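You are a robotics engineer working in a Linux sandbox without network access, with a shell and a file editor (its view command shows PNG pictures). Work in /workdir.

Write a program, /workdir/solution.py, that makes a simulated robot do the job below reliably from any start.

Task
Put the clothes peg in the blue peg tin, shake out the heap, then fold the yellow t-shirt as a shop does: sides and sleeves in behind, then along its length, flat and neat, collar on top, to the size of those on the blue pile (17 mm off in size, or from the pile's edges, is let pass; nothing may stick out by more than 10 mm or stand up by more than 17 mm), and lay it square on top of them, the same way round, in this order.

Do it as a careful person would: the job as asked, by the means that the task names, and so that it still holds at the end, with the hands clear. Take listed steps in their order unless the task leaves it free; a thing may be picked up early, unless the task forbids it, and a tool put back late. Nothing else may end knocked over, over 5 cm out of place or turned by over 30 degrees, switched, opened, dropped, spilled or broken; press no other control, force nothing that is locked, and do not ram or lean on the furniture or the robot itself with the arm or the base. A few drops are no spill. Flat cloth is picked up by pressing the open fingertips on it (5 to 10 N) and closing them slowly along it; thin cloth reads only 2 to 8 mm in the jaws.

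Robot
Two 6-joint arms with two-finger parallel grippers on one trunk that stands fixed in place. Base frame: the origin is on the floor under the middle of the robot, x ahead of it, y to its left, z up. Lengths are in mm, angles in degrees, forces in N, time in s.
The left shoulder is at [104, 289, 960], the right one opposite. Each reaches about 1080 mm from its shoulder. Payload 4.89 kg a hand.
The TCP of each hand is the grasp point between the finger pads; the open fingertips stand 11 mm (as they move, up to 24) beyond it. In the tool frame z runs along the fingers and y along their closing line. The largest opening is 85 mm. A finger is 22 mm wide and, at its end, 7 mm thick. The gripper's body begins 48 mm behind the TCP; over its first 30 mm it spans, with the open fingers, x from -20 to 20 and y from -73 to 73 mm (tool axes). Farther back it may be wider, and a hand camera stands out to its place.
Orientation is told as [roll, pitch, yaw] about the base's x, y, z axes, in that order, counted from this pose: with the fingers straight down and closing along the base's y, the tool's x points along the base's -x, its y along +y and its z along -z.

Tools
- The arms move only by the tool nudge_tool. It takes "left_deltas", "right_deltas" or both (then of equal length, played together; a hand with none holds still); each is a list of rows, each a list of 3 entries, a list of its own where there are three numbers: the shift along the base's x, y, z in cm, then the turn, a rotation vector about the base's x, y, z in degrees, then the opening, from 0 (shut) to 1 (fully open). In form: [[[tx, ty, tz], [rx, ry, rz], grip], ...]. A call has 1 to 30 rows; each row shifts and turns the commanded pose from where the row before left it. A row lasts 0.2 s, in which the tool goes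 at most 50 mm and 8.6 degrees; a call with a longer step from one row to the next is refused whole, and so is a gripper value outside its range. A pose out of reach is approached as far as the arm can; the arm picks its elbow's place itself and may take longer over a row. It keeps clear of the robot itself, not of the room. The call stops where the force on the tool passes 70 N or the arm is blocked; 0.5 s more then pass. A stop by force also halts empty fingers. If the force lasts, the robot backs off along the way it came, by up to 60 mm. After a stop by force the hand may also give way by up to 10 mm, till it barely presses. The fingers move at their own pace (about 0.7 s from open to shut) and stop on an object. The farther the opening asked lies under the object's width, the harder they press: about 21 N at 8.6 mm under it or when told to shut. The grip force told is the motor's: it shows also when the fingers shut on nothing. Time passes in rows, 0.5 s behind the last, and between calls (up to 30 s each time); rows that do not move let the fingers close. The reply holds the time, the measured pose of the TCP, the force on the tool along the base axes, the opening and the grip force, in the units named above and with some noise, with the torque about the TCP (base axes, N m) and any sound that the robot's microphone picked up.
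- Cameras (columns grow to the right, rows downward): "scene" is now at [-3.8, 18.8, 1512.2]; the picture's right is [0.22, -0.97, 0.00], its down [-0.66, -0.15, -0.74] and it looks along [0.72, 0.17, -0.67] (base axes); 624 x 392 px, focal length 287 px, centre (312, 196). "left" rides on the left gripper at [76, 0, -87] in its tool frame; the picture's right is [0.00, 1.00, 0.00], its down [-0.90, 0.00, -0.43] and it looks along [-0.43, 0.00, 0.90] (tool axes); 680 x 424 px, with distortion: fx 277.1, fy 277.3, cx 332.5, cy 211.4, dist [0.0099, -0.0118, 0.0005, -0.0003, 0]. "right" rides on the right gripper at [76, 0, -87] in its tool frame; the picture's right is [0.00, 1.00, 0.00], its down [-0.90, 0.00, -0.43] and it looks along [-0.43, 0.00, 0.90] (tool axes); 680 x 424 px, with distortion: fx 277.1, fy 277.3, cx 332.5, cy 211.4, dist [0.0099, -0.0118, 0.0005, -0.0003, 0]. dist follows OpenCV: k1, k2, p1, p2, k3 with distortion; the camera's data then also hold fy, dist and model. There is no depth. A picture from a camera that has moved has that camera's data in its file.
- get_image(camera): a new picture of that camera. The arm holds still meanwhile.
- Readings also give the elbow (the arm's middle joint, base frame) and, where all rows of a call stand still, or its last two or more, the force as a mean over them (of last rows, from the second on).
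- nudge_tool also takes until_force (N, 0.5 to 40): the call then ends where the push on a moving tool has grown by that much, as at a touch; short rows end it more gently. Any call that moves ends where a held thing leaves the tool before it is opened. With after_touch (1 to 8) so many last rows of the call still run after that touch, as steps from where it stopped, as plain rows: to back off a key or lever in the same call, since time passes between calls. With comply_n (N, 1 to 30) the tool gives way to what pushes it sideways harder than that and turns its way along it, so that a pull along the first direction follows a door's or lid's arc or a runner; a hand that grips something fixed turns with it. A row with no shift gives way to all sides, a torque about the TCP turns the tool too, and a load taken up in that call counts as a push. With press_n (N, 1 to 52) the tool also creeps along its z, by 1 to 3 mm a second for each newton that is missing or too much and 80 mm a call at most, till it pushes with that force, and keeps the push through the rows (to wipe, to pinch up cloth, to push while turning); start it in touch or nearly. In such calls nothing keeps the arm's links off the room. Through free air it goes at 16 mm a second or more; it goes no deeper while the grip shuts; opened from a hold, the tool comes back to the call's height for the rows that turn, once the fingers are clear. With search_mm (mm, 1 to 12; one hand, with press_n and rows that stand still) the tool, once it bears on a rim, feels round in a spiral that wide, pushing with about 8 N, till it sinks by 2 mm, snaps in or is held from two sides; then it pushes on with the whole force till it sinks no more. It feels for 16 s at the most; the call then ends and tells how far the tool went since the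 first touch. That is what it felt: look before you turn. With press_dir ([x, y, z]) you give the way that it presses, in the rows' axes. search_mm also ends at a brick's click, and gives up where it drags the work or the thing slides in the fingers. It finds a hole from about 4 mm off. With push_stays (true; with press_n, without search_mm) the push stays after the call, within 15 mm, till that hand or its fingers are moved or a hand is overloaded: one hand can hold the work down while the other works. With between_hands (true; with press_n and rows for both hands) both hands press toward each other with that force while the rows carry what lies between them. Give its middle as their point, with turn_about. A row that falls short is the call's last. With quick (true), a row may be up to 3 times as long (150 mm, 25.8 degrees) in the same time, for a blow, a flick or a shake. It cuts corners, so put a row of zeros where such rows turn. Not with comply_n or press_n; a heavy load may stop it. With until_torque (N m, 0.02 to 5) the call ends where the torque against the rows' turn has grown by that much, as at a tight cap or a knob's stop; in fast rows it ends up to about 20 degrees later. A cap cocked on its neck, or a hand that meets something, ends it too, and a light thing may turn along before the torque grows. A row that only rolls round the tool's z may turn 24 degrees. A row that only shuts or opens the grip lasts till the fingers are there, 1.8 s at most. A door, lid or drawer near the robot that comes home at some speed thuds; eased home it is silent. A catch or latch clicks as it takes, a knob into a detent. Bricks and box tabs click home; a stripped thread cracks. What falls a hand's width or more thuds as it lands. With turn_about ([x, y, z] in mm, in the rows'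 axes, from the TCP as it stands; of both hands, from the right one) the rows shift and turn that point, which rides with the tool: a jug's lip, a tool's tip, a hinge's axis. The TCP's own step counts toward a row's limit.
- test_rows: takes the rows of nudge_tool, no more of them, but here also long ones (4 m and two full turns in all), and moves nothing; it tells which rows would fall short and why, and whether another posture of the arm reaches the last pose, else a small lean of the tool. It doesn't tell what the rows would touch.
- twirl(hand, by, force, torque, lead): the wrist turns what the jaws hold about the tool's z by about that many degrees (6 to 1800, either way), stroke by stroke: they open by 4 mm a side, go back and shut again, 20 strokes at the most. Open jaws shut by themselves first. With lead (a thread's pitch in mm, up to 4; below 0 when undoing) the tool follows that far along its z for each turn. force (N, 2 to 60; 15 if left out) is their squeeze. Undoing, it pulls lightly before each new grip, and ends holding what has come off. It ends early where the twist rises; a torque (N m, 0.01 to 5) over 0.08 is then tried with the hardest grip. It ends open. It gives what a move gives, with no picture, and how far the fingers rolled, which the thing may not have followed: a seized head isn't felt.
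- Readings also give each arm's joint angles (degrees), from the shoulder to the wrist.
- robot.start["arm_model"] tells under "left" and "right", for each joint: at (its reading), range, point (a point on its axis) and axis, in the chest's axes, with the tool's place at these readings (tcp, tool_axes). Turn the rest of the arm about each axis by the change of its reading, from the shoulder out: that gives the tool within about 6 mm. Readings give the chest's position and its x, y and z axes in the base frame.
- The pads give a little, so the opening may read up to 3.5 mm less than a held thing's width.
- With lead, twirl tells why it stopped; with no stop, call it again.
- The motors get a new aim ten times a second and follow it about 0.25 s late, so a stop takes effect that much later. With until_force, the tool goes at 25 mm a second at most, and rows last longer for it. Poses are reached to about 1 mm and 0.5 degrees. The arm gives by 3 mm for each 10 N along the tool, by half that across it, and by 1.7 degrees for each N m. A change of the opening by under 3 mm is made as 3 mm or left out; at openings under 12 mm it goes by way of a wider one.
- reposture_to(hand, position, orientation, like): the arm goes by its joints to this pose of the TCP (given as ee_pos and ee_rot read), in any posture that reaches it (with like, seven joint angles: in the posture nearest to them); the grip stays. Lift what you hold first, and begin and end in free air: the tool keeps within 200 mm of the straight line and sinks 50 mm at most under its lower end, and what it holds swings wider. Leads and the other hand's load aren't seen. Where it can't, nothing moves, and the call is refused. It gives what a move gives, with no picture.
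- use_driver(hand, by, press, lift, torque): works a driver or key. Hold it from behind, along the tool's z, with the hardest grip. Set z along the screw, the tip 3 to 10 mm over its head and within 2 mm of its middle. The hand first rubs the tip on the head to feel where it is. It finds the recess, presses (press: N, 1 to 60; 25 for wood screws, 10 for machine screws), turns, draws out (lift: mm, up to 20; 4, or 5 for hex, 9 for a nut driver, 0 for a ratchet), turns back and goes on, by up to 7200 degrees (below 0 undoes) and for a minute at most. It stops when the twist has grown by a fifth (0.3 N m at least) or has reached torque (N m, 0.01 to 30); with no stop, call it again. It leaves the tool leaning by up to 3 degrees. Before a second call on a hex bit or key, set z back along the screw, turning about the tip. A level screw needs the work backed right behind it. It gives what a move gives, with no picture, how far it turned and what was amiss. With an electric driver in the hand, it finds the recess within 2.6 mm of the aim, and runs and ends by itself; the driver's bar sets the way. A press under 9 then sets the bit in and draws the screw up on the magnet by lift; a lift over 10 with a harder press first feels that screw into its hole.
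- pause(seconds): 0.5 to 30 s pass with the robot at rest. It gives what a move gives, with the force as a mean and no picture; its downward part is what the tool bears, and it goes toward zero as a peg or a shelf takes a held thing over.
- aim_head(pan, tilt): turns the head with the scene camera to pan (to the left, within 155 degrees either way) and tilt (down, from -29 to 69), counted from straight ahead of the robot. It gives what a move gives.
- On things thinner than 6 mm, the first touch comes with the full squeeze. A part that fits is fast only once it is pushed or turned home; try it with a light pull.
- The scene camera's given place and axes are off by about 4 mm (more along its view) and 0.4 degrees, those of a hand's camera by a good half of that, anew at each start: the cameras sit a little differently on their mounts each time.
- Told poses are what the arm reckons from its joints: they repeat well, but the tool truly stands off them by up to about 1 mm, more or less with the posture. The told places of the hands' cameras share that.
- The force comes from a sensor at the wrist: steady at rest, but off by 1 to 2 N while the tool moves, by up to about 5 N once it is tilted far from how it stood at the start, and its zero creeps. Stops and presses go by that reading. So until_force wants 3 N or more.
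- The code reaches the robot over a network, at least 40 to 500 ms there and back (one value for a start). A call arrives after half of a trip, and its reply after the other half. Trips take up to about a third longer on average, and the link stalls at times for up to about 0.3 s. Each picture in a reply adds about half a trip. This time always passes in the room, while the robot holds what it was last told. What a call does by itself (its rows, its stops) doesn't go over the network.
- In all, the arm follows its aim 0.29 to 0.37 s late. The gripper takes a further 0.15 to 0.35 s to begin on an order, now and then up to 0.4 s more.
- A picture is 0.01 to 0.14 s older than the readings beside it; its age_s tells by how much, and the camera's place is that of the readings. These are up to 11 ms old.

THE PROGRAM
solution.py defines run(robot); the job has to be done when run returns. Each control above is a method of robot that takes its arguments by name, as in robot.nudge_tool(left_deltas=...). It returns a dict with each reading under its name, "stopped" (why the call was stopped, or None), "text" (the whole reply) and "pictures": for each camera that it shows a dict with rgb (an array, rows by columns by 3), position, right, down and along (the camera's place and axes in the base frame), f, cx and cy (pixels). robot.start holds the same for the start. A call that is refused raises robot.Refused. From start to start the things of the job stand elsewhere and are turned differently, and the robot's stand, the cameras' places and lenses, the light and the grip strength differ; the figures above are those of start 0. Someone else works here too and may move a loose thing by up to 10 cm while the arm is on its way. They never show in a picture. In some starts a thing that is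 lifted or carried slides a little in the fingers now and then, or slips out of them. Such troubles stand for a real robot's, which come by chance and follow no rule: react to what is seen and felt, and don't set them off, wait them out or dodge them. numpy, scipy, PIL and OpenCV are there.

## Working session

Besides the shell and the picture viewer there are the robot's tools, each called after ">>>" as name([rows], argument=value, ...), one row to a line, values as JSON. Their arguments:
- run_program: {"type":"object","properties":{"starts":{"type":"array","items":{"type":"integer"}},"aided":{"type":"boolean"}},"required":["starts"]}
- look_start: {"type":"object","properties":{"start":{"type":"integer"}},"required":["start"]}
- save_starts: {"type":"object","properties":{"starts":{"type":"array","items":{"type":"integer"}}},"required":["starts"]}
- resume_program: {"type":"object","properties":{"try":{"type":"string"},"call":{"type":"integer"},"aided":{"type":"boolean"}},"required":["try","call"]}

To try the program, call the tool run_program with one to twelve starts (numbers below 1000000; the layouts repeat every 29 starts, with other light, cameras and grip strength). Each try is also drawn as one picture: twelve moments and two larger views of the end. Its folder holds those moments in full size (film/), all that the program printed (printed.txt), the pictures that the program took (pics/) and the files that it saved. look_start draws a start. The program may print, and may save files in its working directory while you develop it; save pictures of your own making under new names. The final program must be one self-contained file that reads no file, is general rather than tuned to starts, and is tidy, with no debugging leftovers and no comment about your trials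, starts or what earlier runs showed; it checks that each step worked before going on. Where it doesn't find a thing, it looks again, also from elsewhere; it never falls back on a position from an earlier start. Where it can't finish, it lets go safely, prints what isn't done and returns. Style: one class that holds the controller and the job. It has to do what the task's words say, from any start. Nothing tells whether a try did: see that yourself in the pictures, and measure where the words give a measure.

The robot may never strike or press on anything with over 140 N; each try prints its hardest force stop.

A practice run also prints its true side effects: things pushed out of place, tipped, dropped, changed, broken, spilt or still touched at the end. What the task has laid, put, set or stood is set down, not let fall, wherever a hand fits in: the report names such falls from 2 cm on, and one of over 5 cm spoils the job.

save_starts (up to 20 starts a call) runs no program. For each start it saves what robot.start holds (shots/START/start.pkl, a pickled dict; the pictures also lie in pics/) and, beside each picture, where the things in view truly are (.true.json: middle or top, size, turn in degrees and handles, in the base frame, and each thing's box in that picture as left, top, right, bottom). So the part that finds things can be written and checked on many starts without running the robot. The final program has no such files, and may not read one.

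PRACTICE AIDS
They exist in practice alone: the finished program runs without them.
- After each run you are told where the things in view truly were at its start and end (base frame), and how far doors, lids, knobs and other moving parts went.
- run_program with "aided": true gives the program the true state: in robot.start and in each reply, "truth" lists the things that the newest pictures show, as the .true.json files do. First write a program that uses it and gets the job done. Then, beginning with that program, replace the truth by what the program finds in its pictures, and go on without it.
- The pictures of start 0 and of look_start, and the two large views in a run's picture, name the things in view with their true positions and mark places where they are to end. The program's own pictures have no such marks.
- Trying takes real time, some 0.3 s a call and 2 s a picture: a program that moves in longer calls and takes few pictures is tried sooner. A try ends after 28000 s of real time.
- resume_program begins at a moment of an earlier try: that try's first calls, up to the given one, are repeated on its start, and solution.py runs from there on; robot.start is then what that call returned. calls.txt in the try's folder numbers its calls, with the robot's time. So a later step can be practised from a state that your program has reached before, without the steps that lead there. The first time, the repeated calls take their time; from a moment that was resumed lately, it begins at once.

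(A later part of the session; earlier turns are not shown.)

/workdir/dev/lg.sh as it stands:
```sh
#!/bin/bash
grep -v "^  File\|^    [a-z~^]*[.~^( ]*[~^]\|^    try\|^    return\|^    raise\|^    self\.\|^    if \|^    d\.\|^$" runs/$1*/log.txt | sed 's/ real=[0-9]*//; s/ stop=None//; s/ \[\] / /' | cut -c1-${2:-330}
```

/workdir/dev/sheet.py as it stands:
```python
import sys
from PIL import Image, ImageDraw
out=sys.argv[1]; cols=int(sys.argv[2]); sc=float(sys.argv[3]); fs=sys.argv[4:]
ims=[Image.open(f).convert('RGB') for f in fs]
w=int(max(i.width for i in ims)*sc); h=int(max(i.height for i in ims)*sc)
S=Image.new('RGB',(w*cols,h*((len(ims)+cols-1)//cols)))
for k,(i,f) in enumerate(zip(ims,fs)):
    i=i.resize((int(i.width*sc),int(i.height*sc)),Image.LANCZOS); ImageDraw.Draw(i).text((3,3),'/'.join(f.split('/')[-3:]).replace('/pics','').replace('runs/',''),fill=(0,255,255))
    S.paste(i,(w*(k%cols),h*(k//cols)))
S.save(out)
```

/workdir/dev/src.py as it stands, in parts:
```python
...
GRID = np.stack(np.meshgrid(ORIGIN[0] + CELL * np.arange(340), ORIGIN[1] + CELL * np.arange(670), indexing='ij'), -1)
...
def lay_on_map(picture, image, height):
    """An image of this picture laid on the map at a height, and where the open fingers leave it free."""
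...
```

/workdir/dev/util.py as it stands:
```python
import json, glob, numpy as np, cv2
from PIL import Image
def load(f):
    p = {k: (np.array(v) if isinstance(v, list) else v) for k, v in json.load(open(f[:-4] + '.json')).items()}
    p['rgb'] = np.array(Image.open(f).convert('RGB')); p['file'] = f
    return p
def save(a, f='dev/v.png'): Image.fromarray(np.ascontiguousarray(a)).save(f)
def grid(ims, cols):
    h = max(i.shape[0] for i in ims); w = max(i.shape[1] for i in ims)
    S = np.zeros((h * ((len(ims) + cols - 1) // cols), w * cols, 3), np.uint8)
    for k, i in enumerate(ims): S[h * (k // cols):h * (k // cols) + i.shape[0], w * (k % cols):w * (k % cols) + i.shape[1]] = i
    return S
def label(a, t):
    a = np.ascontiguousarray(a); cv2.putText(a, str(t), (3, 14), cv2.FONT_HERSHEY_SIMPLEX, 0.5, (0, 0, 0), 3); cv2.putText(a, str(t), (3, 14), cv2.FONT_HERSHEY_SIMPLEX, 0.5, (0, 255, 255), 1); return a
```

```bash
cd /workdir; ls runs/023*; ls runs/023*/pics | tr '\n' ' '; bash dev/lg.sh 023 260 | tail -75
```

```text
calls.txt
film
film.png
log.txt
look_004.npz
look_020.npz
look_030.npz
look_054.npz
look_075.npz
pics
printed.txt
solution.py
136_left.json 136_left.png 137_right.json 137_right.png 149_scene.json 149_scene.png 150_left.json 150_left.png 151_right.json 151_right.png 154_left.json 154_left.png 155_right.json 155_right.png 160_scene.json 160_scene.png 161_left.json 161_left.png 162_right.json 162_right.png 165_left.json 165_left.png 166_right.json 166_right.png 168_scene.json 168_scene.png 169_left.json 169_left.png 170_right.json 170_right.png 172_scene.json 172_scene.png 173_left.json 173_left.png 174_right.json 174_right.png 176_scene.json 176_scene.png 177_left.json 177_left.png 178_right.json 178_right.png 180_scene.json 180_scene.png 181_left.json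 181_left.png 182_right.json 182_right.png 184_scene.json 184_scene.png 185_left.json 185_left.png 186_right.json 186_right.png 189_left.json 189_left.png 190_right.json 190_right.png 193_scene.json 193_scene.png 194_left.json 194_left.png 195_right.json 195_right.png 197_scene.json 197_scene.png 198_left.json 198_left.png 199_right.json 199_right.png 201_scene.json 201_scene.png 202_left.json 202_left.png 203_right.json 203_right.png 205_scene.json 205_scene.png 206_left.json 206_left.png 207_right.json 207_right.png 210_left.json 210_left.png 211_right.json 211_right.png n=2 t=266.4 rows=[1, 1] L [692.7, 310.5, 1133.8] F[0.0, 0.6, -0.8] o=85.3 R [657.4, 31.0, 1134.1] F[-0.1, 0.0, -1.0] o=84.8 
    TRUTH 3 {'camera': 'left'} {'corners': [[648.0, 406.0, 751.0], [618.0, 37.0, 750.0], [1038.0, 68.0, 748.0], [955.0, 406.0, 742.0]], 'top_z': 770.0, 'own_corners': [[955.0, 406.0, 742.0], [648.0, 406.0, 751.0], [618.0, 97.0, 741.0], [1038.0, 68.0, 748.0]], 
    find_hem -> [[[957.4, 409.5], [650.2, 408.9]], 2.58]
    flat_frame -> [800.9, -26.0, -89.5]
== fold_first_side [[800.9, -26.0, -89.5], [[957.4, 409.5], [650.2, 408.9]]] {}
    choose_pinch -> {'left': [696.8, 389.0, 741.0, 90.1, -0.0, 0.0], 'right': [692.9, 23.1, 741.0, 90.1, -0.0, 0.0]}
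n=5 t=271.6 rows=[15, 15] L [696.8, 389.4, 764.5] F[0.1, 0.0, 1.1] o=45.1 R [694.0, 23.4, 764.2] F[-0.2, 0.7, 1.1] o=44.7 
n=6 t=277.9 rows=[3, 3] ['press_n', 'press_dir'] L [698.1, 389.6, 765.9] F[0.2, 0.1, 7.8] o=4.0 R [694.0, 23.7, 766.1] F[0.7, -0.4, 7.1] o=3.6 
n=7 t=280.9 rows=[10, 10] L [777.6, 313.6, 1138.8] F[-0.7, 0.1, 0.5] o=4.0 R [776.2, -38.4, 1137.7] F[-0.2, -0.3, -0.9] o=3.6 
n=8 t=282.0 rows=[1, 1] L [778.0, 320.0, 1138.4] F[-0.9, 0.9, 0.6] o=4.0 R [776.2, -44.6, 1139.0] F[-0.5, -0.3, -1.1] o=3.6 
n=9 t=283.1 rows=[1, 1] L [777.5, 325.3, 1138.2] F[-1.3, -0.4, 1.1] o=4.0 R [775.5, -50.4, 1138.3] F[-0.3, 0.7, -0.9] o=3.6 
n=10 t=284.2 rows=[1, 1] L [778.2, 331.1, 1138.1] F[-0.8, -1.8, 1.6] o=4.0 R [775.8, -56.0, 1138.0] F[-0.5, 1.6, -1.1] o=3.6 
n=11 t=286.5 rows=[7, 7] ['quick'] L [778.2, 328.1, 1138.2] F[-1.0, 0.1, 1.6] o=4.0 R [775.2, -52.8, 1138.1] F[-0.4, 0.5, -0.9] o=3.6 
n=12 t=293.7 rows=[30, 30] L [951.0, 180.7, 985.4] F[-1.1, 0.5, 0.6] o=3.6 R [583.0, 176.6, 987.2] F[1.0, -0.3, -0.5] o=3.1 
n=13 t=297.1 rows=[12, 12] L [946.6, -40.0, 774.1] F[-1.7, 0.7, 2.1] o=3.6 R [581.9, -45.3, 776.5] F[0.9, 0.5, -0.2] o=3.1 
    TRUTH 15 {'camera': 'left'} {'corners': [[553.0, -52.0, 753.0], [974.0, -49.0, 751.0], [975.0, 187.0, 742.0], [636.0, 274.0, 742.0]], 'top_z': 770.0, 'own_corners': [[975.0, 187.0, 742.0], [968.0, -8.0, 755.0], [629.0, 71.0, 755.0], [636.0, 274.0, 742.0]],
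    TRUTH 16 {'camera': 'right'} {'corners': [[553.0, -52.0, 753.0], [974.0, -49.0, 751.0], [975.0, 187.0, 742.0], [636.0, 274.0, 742.0]], 'top_z': 770.0, 'own_corners': [[975.0, 187.0, 742.0], [968.0, -7.0, 755.0], [629.0, 71.0, 755.0], [636.0, 274.0, 742.0]]
n=17 t=300.5 rows=[3, 3] L [945.5, -59.5, 823.7] F[-1.1, 0.4, 1.2] o=20.8 R [581.3, -65.7, 827.2] F[0.0, 0.3, -1.0] o=21.2 
n=18 t=303.7 rows=[11, 11] L [776.9, 219.9, 1092.6] F[-0.5, 0.5, 0.5] o=85.3 R [677.5, -0.5, 1092.0] F[0.7, 0.6, -0.8] o=85.3 
    TRUTH 19 {'camera': 'left'} {'corners': [[636.0, 274.0, 742.0], [554.0, -57.0, 738.0], [973.0, -58.0, 745.0], [975.0, 187.0, 742.0]], 'top_z': 762.0, 'own_corners': [[975.0, 187.0, 742.0], [967.0, -2.0, 754.0], [630.0, 71.0, 755.0], [636.0, 274.0, 742.0]],
== fold_second_side ['#'] {}
    strip_frame -> [549.2, 30.0, 180.4]
    choose_pinch -> {'left': [967.6, 176.0, 744.1, 0.4, -20.0, -0.1], 'right': [678.3, 256.4, 744.1, 15.4, -19.3, -5.3]}
n=21 t=307.9 rows=[11, 11] L [958.6, 176.0, 766.8] F[-1.1, 0.4, 3.1] o=34.4 R [669.6, 254.0, 766.7] F[-0.5, -0.4, 1.3] o=34.4 
n=22 t=311.1 rows=[3, 3] ['press_n', 'press_dir'] L [958.1, 175.5, 766.2] F[-1.1, 0.6, 7.5] o=2.3 R [670.2, 253.7, 767.1] F[0.8, -0.1, 5.9] o=2.7 
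n=23 t=315.1 rows=[15, 15] L [951.1, 114.9, 776.3] F[-1.0, 0.4, 1.2] o=2.3 R [663.5, 31.0, 784.5] F[0.1, 0.1, -0.7] o=2.7 
    TRUTH 25 {'camera': 'left'} {'corners': [[578.0, 136.0, 738.0], [561.0, -49.0, 743.0], [975.0, -44.0, 745.0], [972.0, 140.0, 744.0]], 'top_z': 775.0, 'own_corners': [[966.0, 116.0, 751.0], [967.0, 13.0, 754.0], [637.0, 77.0, 756.0], [641.0, 48.0, 761.0]], 
n=27 t=318.8 rows=[4, 4] L [951.0, 79.7, 817.4] F[-0.2, -0.1, 0.3] o=21.2 R [663.4, -5.6, 825.8] F[0.1, 0.1, -0.7] o=21.6 
n=28 t=321.5 rows=[9, 9] L [777.0, 220.9, 1092.0] F[-0.7, 0.6, 0.0] o=85.3 R [677.2, -0.3, 1091.5] F[0.0, 0.6, -0.4] o=85.3 
    TRUTH 29 {'camera': 'left'} {'corners': [[578.0, 136.0, 737.0], [561.0, -49.0, 743.0], [975.0, -44.0, 745.0], [973.0, 141.0, 742.0]], 'top_z': 772.0, 'own_corners': [[969.0, 104.0, 757.0], [967.0, 13.0, 754.0], [637.0, 79.0, 755.0], [646.0, 40.0, 767.0]], 
== fold_length ['#'] {}
    strip_frame -> [548.2, 33.0, 182.2]
n=31 t=327.4 rows=[19, 19] L [494.4, 116.2, 734.6] F[-1.5, 0.8, 3.8] o=76.4 R [502.1, -42.0, 736.9] F[-0.3, -0.7, -1.3] o=76.4 
n=35 t=330.5 rows=[4, 4] L [564.9, 119.3, 735.2] F[-2.3, 0.3, 3.4] o=76.4 R [572.0, -39.2, 737.8] F[-1.2, -0.6, -1.6] o=76.4 
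n=39 t=338.6 rows=[3, 3] L [565.1, 119.2, 753.9] F[-0.2, 0.6, 7.2] o=4.8 R [570.8, -39.1, 753.8] F[-4.4, -1.0, -3.2] o=5.7 
    TRUTH 41 {'camera': 'left'} {'corners': [[574.0, 132.0, 747.0], [562.0, -50.0, 757.0], [973.0, -45.0, 745.0], [973.0, 141.0, 742.0]], 'top_z': 773.0, 'own_corners': [[969.0, 103.0, 757.0], [966.0, 11.0, 754.0], [634.0, 80.0, 755.0], [645.0, 41.0, 767.0]], 
n=43 t=343.9 rows=[15, 15] L [622.2, 117.8, 919.5] F[-1.3, -0.3, 0.8] o=4.4 R [627.9, -37.2, 918.4] F[-0.6, -0.1, -0.8] o=5.2 
n=47 t=348.3 rows=[9, 9] L [810.5, 125.3, 788.0] F[-0.2, 0.6, 0.6] o=4.0 R [817.3, -29.1, 786.9] F[-0.9, 0.1, -0.6] o=5.2 
    TRUTH 49 {'camera': 'left'} {'corners': [[655.0, 139.0, 751.0], [663.0, -55.0, 749.0], [853.0, -49.0, 752.0], [857.0, 141.0, 742.0]], 'top_z': 800.0, 'own_corners': [[852.0, 105.0, 757.0], [850.0, 10.0, 754.0], [767.0, 89.0, 752.0], [762.0, 41.0, 745.0]], 
n=51 t=353.0 rows=[9, 9] L [875.4, 128.8, 836.3] F[0.1, 0.1, -1.2] o=25.2 R [878.3, -29.2, 835.7] F[0.6, 0.5, -0.2] o=25.2 
n=52 t=357.0 rows=[15, 15] L [718.1, 191.4, 1011.9] F[-0.2, 0.6, -0.5] o=85.3 R [697.7, -49.6, 1011.0] F[0.2, 0.1, -0.8] o=85.3 
    TRUTH 53 {'camera': 'left'} {'corners': [[654.0, 139.0, 750.0], [663.0, -55.0, 748.0], [856.0, -46.0, 742.0], [857.0, 141.0, 742.0]], 'top_z': 778.0, 'own_corners': [[851.0, 105.0, 756.0], [850.0, 12.0, 754.0], [766.0, 89.0, 752.0], [762.0, 41.0, 745.0]], 
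== lay_on_pile ['#'] {}
    packet_frame -> [[870.9, 51.1, 1.4], [194.5, 192.5, 194.5, 198.5, 200.5, 198.5, 198.5, 200.5, 200.5, 198.5, 198.5], 217.6]
    choose_pinch -> {'left': [802.8, 133.4, 743.0, 1.4, 0.0, 0.0], 'right': [807.0, -37.0, 743.0, 1.4, 0.0, 0.0]}
n=55 t=360.5 rows=[8, 8] L [803.8, 133.8, 768.6] F[-1.6, 0.3, 7.9] o=42.8 R [807.3, -36.4, 768.5] F[-0.4, 0.8, 9.1] o=43.3 
n=56 t=362.9 rows=[3, 3] ['press_n', 'press_dir'] L [804.1, 132.1, 770.8] F[0.4, -4.5, 7.5] o=4.8 R [807.5, -34.7, 771.1] F[0.3, 5.4, 6.8] o=5.7 
    TRUTH 58 {'camera': 'left'} {'corners': [[658.0, 139.0, 754.0], [664.0, -55.0, 751.0], [850.0, -49.0, 742.0], [857.0, 141.0, 743.0]], 'top_z': 776.0, 'own_corners': [[852.0, 104.0, 752.0], [851.0, 5.0, 750.0], [772.0, 90.0, 749.0], [764.0, 40.0, 744.0]], '
n=60 t=367.8 rows=[13, 13] L [648.2, 129.5, 987.7] F[-0.3, -4.6, 0.0] o=4.4 R [651.4, -39.1, 987.2] F[0.2, 5.6, -1.2] o=5.2 
n=64 t=372.6 rows=[13, 13] L [617.8, -221.9, 954.8] F[1.4, -3.2, 1.4] o=4.4 R [686.4, -374.9, 953.1] F[-3.0, 4.7, -0.6] o=5.2 
n=68 t=377.5 rows=[13, 13] L [757.4, -157.3, 816.6] F[1.7, -3.7, 4.9] o=4.4 R [827.1, -309.7, 815.8] F[-1.8, 4.1, 3.7] o=5.2 
    TRUTH 70 {'camera': 'left'} {'corners': [[640.0, -196.0, 791.0], [720.0, -376.0, 799.0], [883.0, -289.0, 820.0], [815.0, -130.0, 820.0]], 'top_z': 844.0, 'own_corners': [[829.0, -155.0, 812.0], [866.0, -247.0, 812.0], [764.0, -204.0, 790.0], [771.0, -248.0
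n=72 t=381.8 rows=[3, 3] L [752.6, -144.5, 868.4] F[-0.4, -0.1, 2.1] o=34.4 R [831.5, -322.0, 867.9] F[0.0, -0.1, -1.3] o=34.4 
n=73 t=384.6 rows=[8, 8] L [696.6, 102.1, 1131.7] F[-0.5, 0.0, 0.1] o=85.3 R [754.2, -247.3, 1061.7] F[0.5, 0.6, -0.7] o=84.8 
    TRUTH 74 {'camera': 'left'} {'corners': [[639.0, -196.0, 788.0], [719.0, -377.0, 797.0], [899.0, -300.0, 791.0], [824.0, -118.0, 790.0]], 'top_z': 813.0, 'own_corners': [[840.0, -154.0, 792.0], [873.0, -241.0, 795.0], [764.0, -205.0, 793.0], [770.0, -249.0
```

```bash
cd /workdir; d=$(ls -d runs/023*); python dev/sheet.py dev/v.png 3 1.0 $d/pics/154_left.png $d/pics/155_right.png $d/pics/166_right.png $d/pics/189_left.png $d/pics/190_right.png $d/pics/211_right.png; tail -c 1500 $d/printed.txt; grep "TRUTH 74" $d/log.txt
```

```text
    TRUTH 74 {'camera': 'left'} {'corners': [[639.0, -196.0, 788.0], [719.0, -377.0, 797.0], [899.0, -300.0, 791.0], [824.0, -118.0, 790.0]], 'top_z': 813.0, 'own_corners': [[840.0, -154.0, 792.0], [873.0, -241.0, 795.0], [764.0, -205.0, 793.0], [770.0, -249.0, 786.0]], 'lies_open': 0.29, 'neck': [858.0, -207.0, 788.0]}
```

View /workdir/dev/v.png

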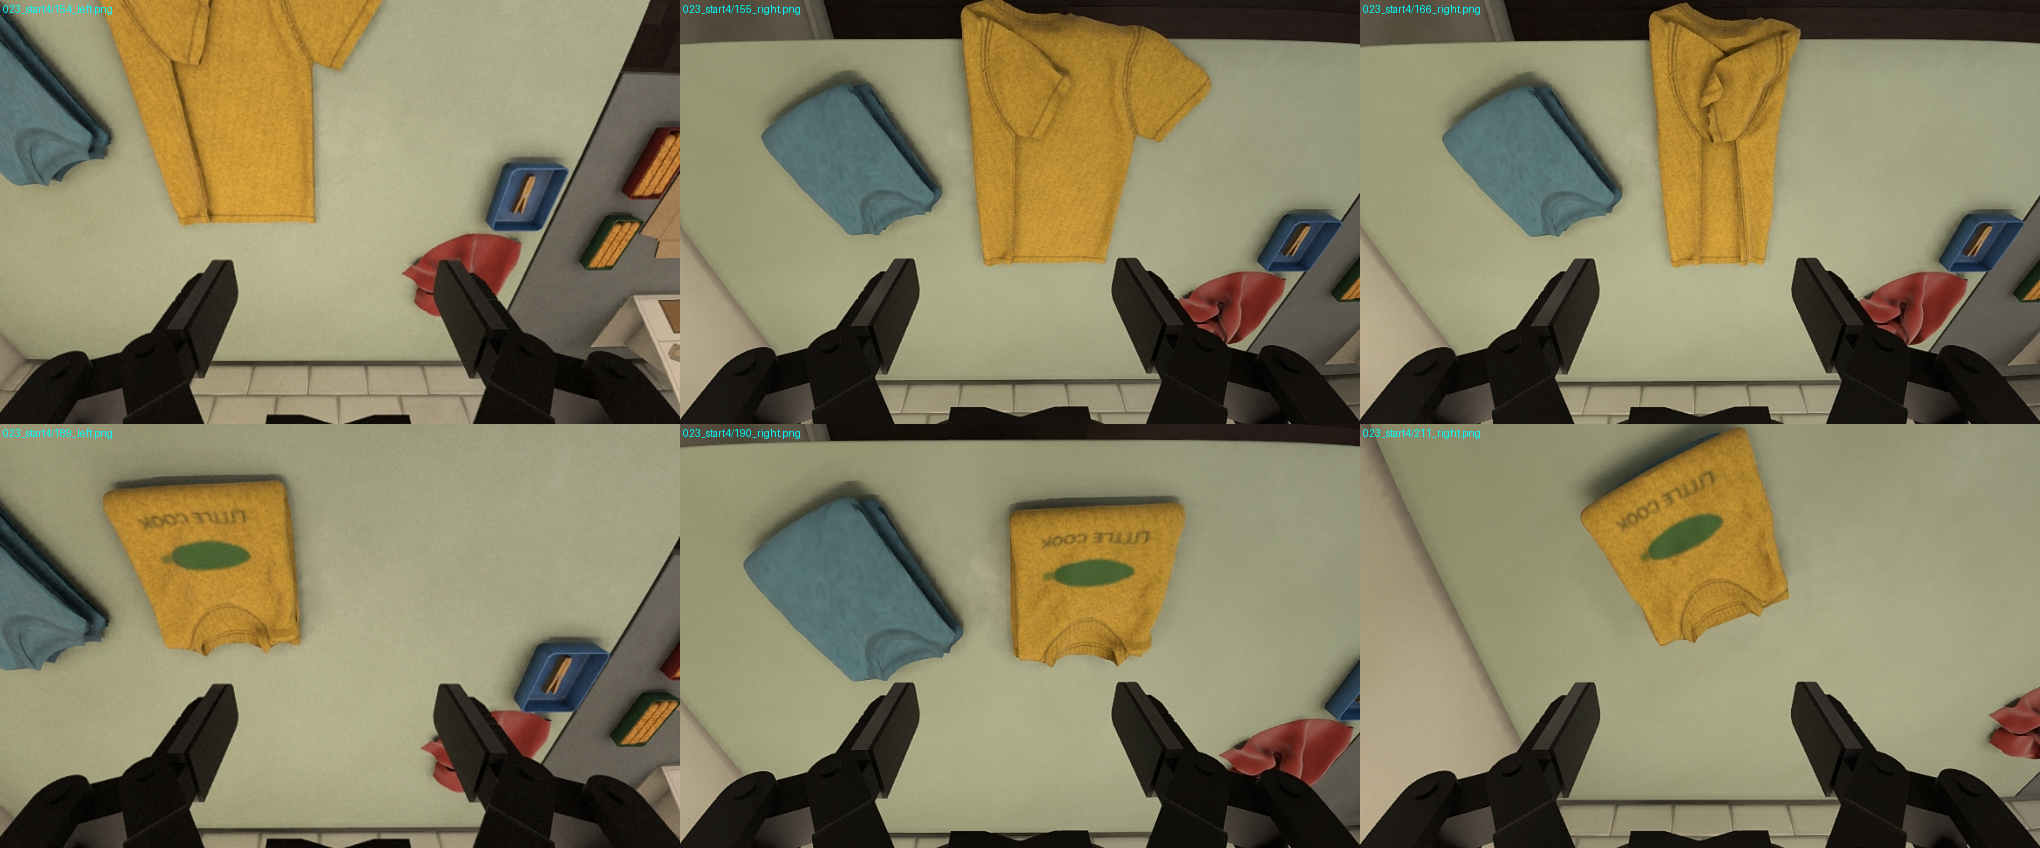

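```bash
cd /workdir; cat > dev/t16.py <<'E'
import sys, json, glob, pickle; sys.path.insert(0,'dev')
from src import *
from util import *
for run in sorted(glob.glob('runs/013_start*') + glob.glob('runs/012_start*') + glob.glob('runs/011_start*')):
    for f in sorted(glob.glob(run + '/pics/*right.png')):
        p = load(f)
        if abs(p['position'][0] - 573) < 15 and p['position'][2] > 1180 and abs(p['position'][1] - 30) < 20:
            colours, seen = lay_on_map(p, p['rgb'], 740.)
            band = (np.abs(GRID[0, :, 1] + 60) < 300)
            prof = np.median(colours[35:62, band].sum(-1), 1)
            print(run[5:], p['position'].round(), ' '.join('%3d' % v for v in prof)); break
print(GRID[35:62,0,0])
E
python dev/t16.py | head -30; cat shots/4/pics/*scene.true.json | head -c 1800
```

```text
011_start0 [ 573.   30. 1210.]  52  52  54  51  50  52  53  58  77  81  85 135 230 280 324 308 310 326 334 337 341 344 348 345 346 347 347
011_start1 [ 572.   30. 1209.]  61  58  60  60  61  59  57  63 194 290 380 425 425 424 414 402 406 401 397 399 406 402 407 409 416 427 426
011_start11 [ 573.   28. 1209.]  86  88  86  84  87  86  84  81  94 230 409 470 478 477 473 470 468 463 449 436 435 444 442 444 441 435 435
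011_start15 [ 572.   28. 1209.]  46  47  46  46  46  60  69  72  72  72 121 262 341 352 347 332 316 232 249 266 279 289 298 302 305 309 313
011_start2 [ 572.   30. 1209.]  84  84  81  80  80  83  80  79  77 123 294 393 420 418 419 417 418 417 420 421 424 426 426 424 424 425 425
011_start21 [ 572.   29. 1210.]  59  59  59  57  57  58  58  56  56  62 164 314 435 453 455 457 459 459 458 457 458 457 456 458 457 458 459
011_start3 [ 572.   28. 1208.]  73 106 210 233 242 244 246 259 268 274 284 318 384 405 405 406 405 405 407 406 406 405 405 405 404 405 406
011_start5 [ 572.   30. 1211.]  59  59  58  56  52 109 121 124 139 202 299 342 354 353 356 356 356 358 359 357 358 355 353 351 348 346 344
011_start6 [ 572.   30. 1210.]  49  49  47  47  47  50  47  51  71 125 279 332 331 329 318 289 290 302 305 317 313 313 322 326 326 327 327
011_start7 [ 571.   29. 1210.] 202 220 231 239 242 247 248 251 263 330 354 358 358 357 357 358 357 355 356 360 355 354 356 357 358 358 360
011_start8 [ 572.   30. 1211.]  50  47  47  47  50  71  83  93 188 247 267 281 294 306 314 318 326 332 337 341 343 346 350 349 350 352 353
012_start0 [ 573.   30. 1210.]  50  51  53  51  50  51  51  50  50  50  45  83 213 352 380 381 384 385 386 385 384 384 385 384 380 375 370
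012_start1 [ 572.   29. 1209.]  60  58  59  59  60  58  56  72 222 366 457 464 464 463 461 461 458 455 451 446 447 445 440 438 437 437 436
012_start12 [ 573.   30. 1211.]  55  55  53  53  52  54  53  52  49 125 294 391 402 403 406 407 406 408 408 408 408 409 409 410 411 411 411
012_start14 [ 573.   28. 1210.]  56  53  51  51  53  53  52  47 138 258 357 377 377 377 377 378 379 380 379 379 378 379 378 375 370 366 364
012_start16 [ 572.   28. 1210.]  54  54  53  52  52  53  52  51  50  57 193 343 398 398 398 399 400 400 401 401 401 401 401 400 400 400 400
012_start2 [ 572.   30. 1209.]  84  84  83  80  81  82  80  79  75 151 340 446 459 454 448 443 438 434 431 428 425 425 423 422 422 422 423
012_start3 [ 572.   28. 1208.]  89  89  89  87  86  88  87  84  83  83 173 356 464 498 500 503 506 506 506 505 506 504 502 497 491 486 479
012_start4 [ 573.   29. 1209.]  47  50  47  47  48  49  46  46  45  46 208 358 400 401 402 403 403 404 403 403 403 402 401 398 395 393 390
012_start5 [ 572.   29. 1210.]  63  62  60  60  62  61  60  59  57 205 335 395 397 397 400 400 400 399 397 394 392 390 390 387 382 378 367
012_start7 [ 571.   29. 1209.]  55  56  52  53  55  52  53  52 162 321 382 393 393 393 393 392 393 390 387 382 378 372 365 363 359 325 290
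012_start8 [ 572.   29. 1210.]  52  53  50  49  50  49  48  83 211 336 402 414 415 415 416 418 418 418 417 413 408 404 399 397 394 390 387
012_start9 [ 573.   30. 1210.]  49  50  48  49  49  50  49  48  42 164 266 365 375 375 376 376 376 376 376 375 374 372 370 369 364 358 344
013_start0 [ 572.   30. 1210.]  52  52  53  51  50  50  52  50  51  50  47  91 220 354 380 379 381 382 381 380 381 379 380 380 376 373 365
013_start1 [ 572.   29. 1209.]  56  54  55  53  55  54  53  49 201 322 407 424 425 420 419 417 416 415 412 401 338 301 270 281 289 321 343
013_start11 [ 573.   30. 1211.]  81  87  83  84  79  81  81  79  90 215 374 468 479 477 476 476 475 472 470 466 459 454 451 447 438 427 414
013_start12 [ 572.   30. 1210.]  60  61  59  57  57  59  57  56  54 149 333 417 425 427 428 429 430 428 427 426 428 426 425 419 417 414 412
013_start15 [ 572.   30. 1210.]  48  50  49  46  46  47  46  47  47  42 121 267 355 371 373 376 378 379 377 377 377 375 376 374 374 373 373
013_start2 [ 572.   31. 1210.]  84  83  80  81  81  84  81  80  77 113 326 434 457 455 454 454 451 449 445 437 432 419 416 402 385 372 377
013_start3 [ 572.   29. 1210.]  76  76  75  74  73  74  75  73  71  81 196 329 426 449 449 450 449 449 448 448 449 446 444 438 434 429 424
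{"time_s": 0.0, "things": [{"name": "clothes peg", "centre": [878.0, 439.0, 745.0], "size": [16.0, 72.0, 11.0], "yaw": -75.0, "tilt": 0, "foot_top_z": [740.0, 751.0], "box": [260, 178, 264, 190]}, {"name": "peg tin", "top": [920.0, 540.0, 744.0], "size": [84.0, 114.0], "yaw": -90.0}, {"name": "yellow t-shirt", "centre": [813.0, 54.0, 772.0], "corners": [[712.0, 105.0, 744.0], [861.0, -63.0, 748.0], [911.0, 10.0, 742.0], [742.0, 154.0, 744.0]], "top_z": 851.0, "own_corners": [[734.0, 50.0, 741.0], [806.0, 59.0, 741.0], [862.0, -44.0, 741.0], [758.0, 131.0, 741.0]], "lies_open": 0.2, "neck": [897.0, 32.0, 745.0], "box": [318, 181, 374, 224]}, {"name": "folded blue t-shirt", "centre": [768.0, -245.0, 771.0], "size": [189.0, 229.0, 21.0], "yaw": -65.0, "tilt": 0, "foot_top_z": [761.0, 782.0], "box": [391, 200, 459, 247]}, {"name": "folded blue t-shirt", "centre": [775.0, -239.0, 750.0], "size": [189.0, 229.0, 21.0], "yaw": -67.0, "tilt": 0, "foot_top_z": [738.0, 762.0], "box": [389, 209, 454, 249]}]}
```

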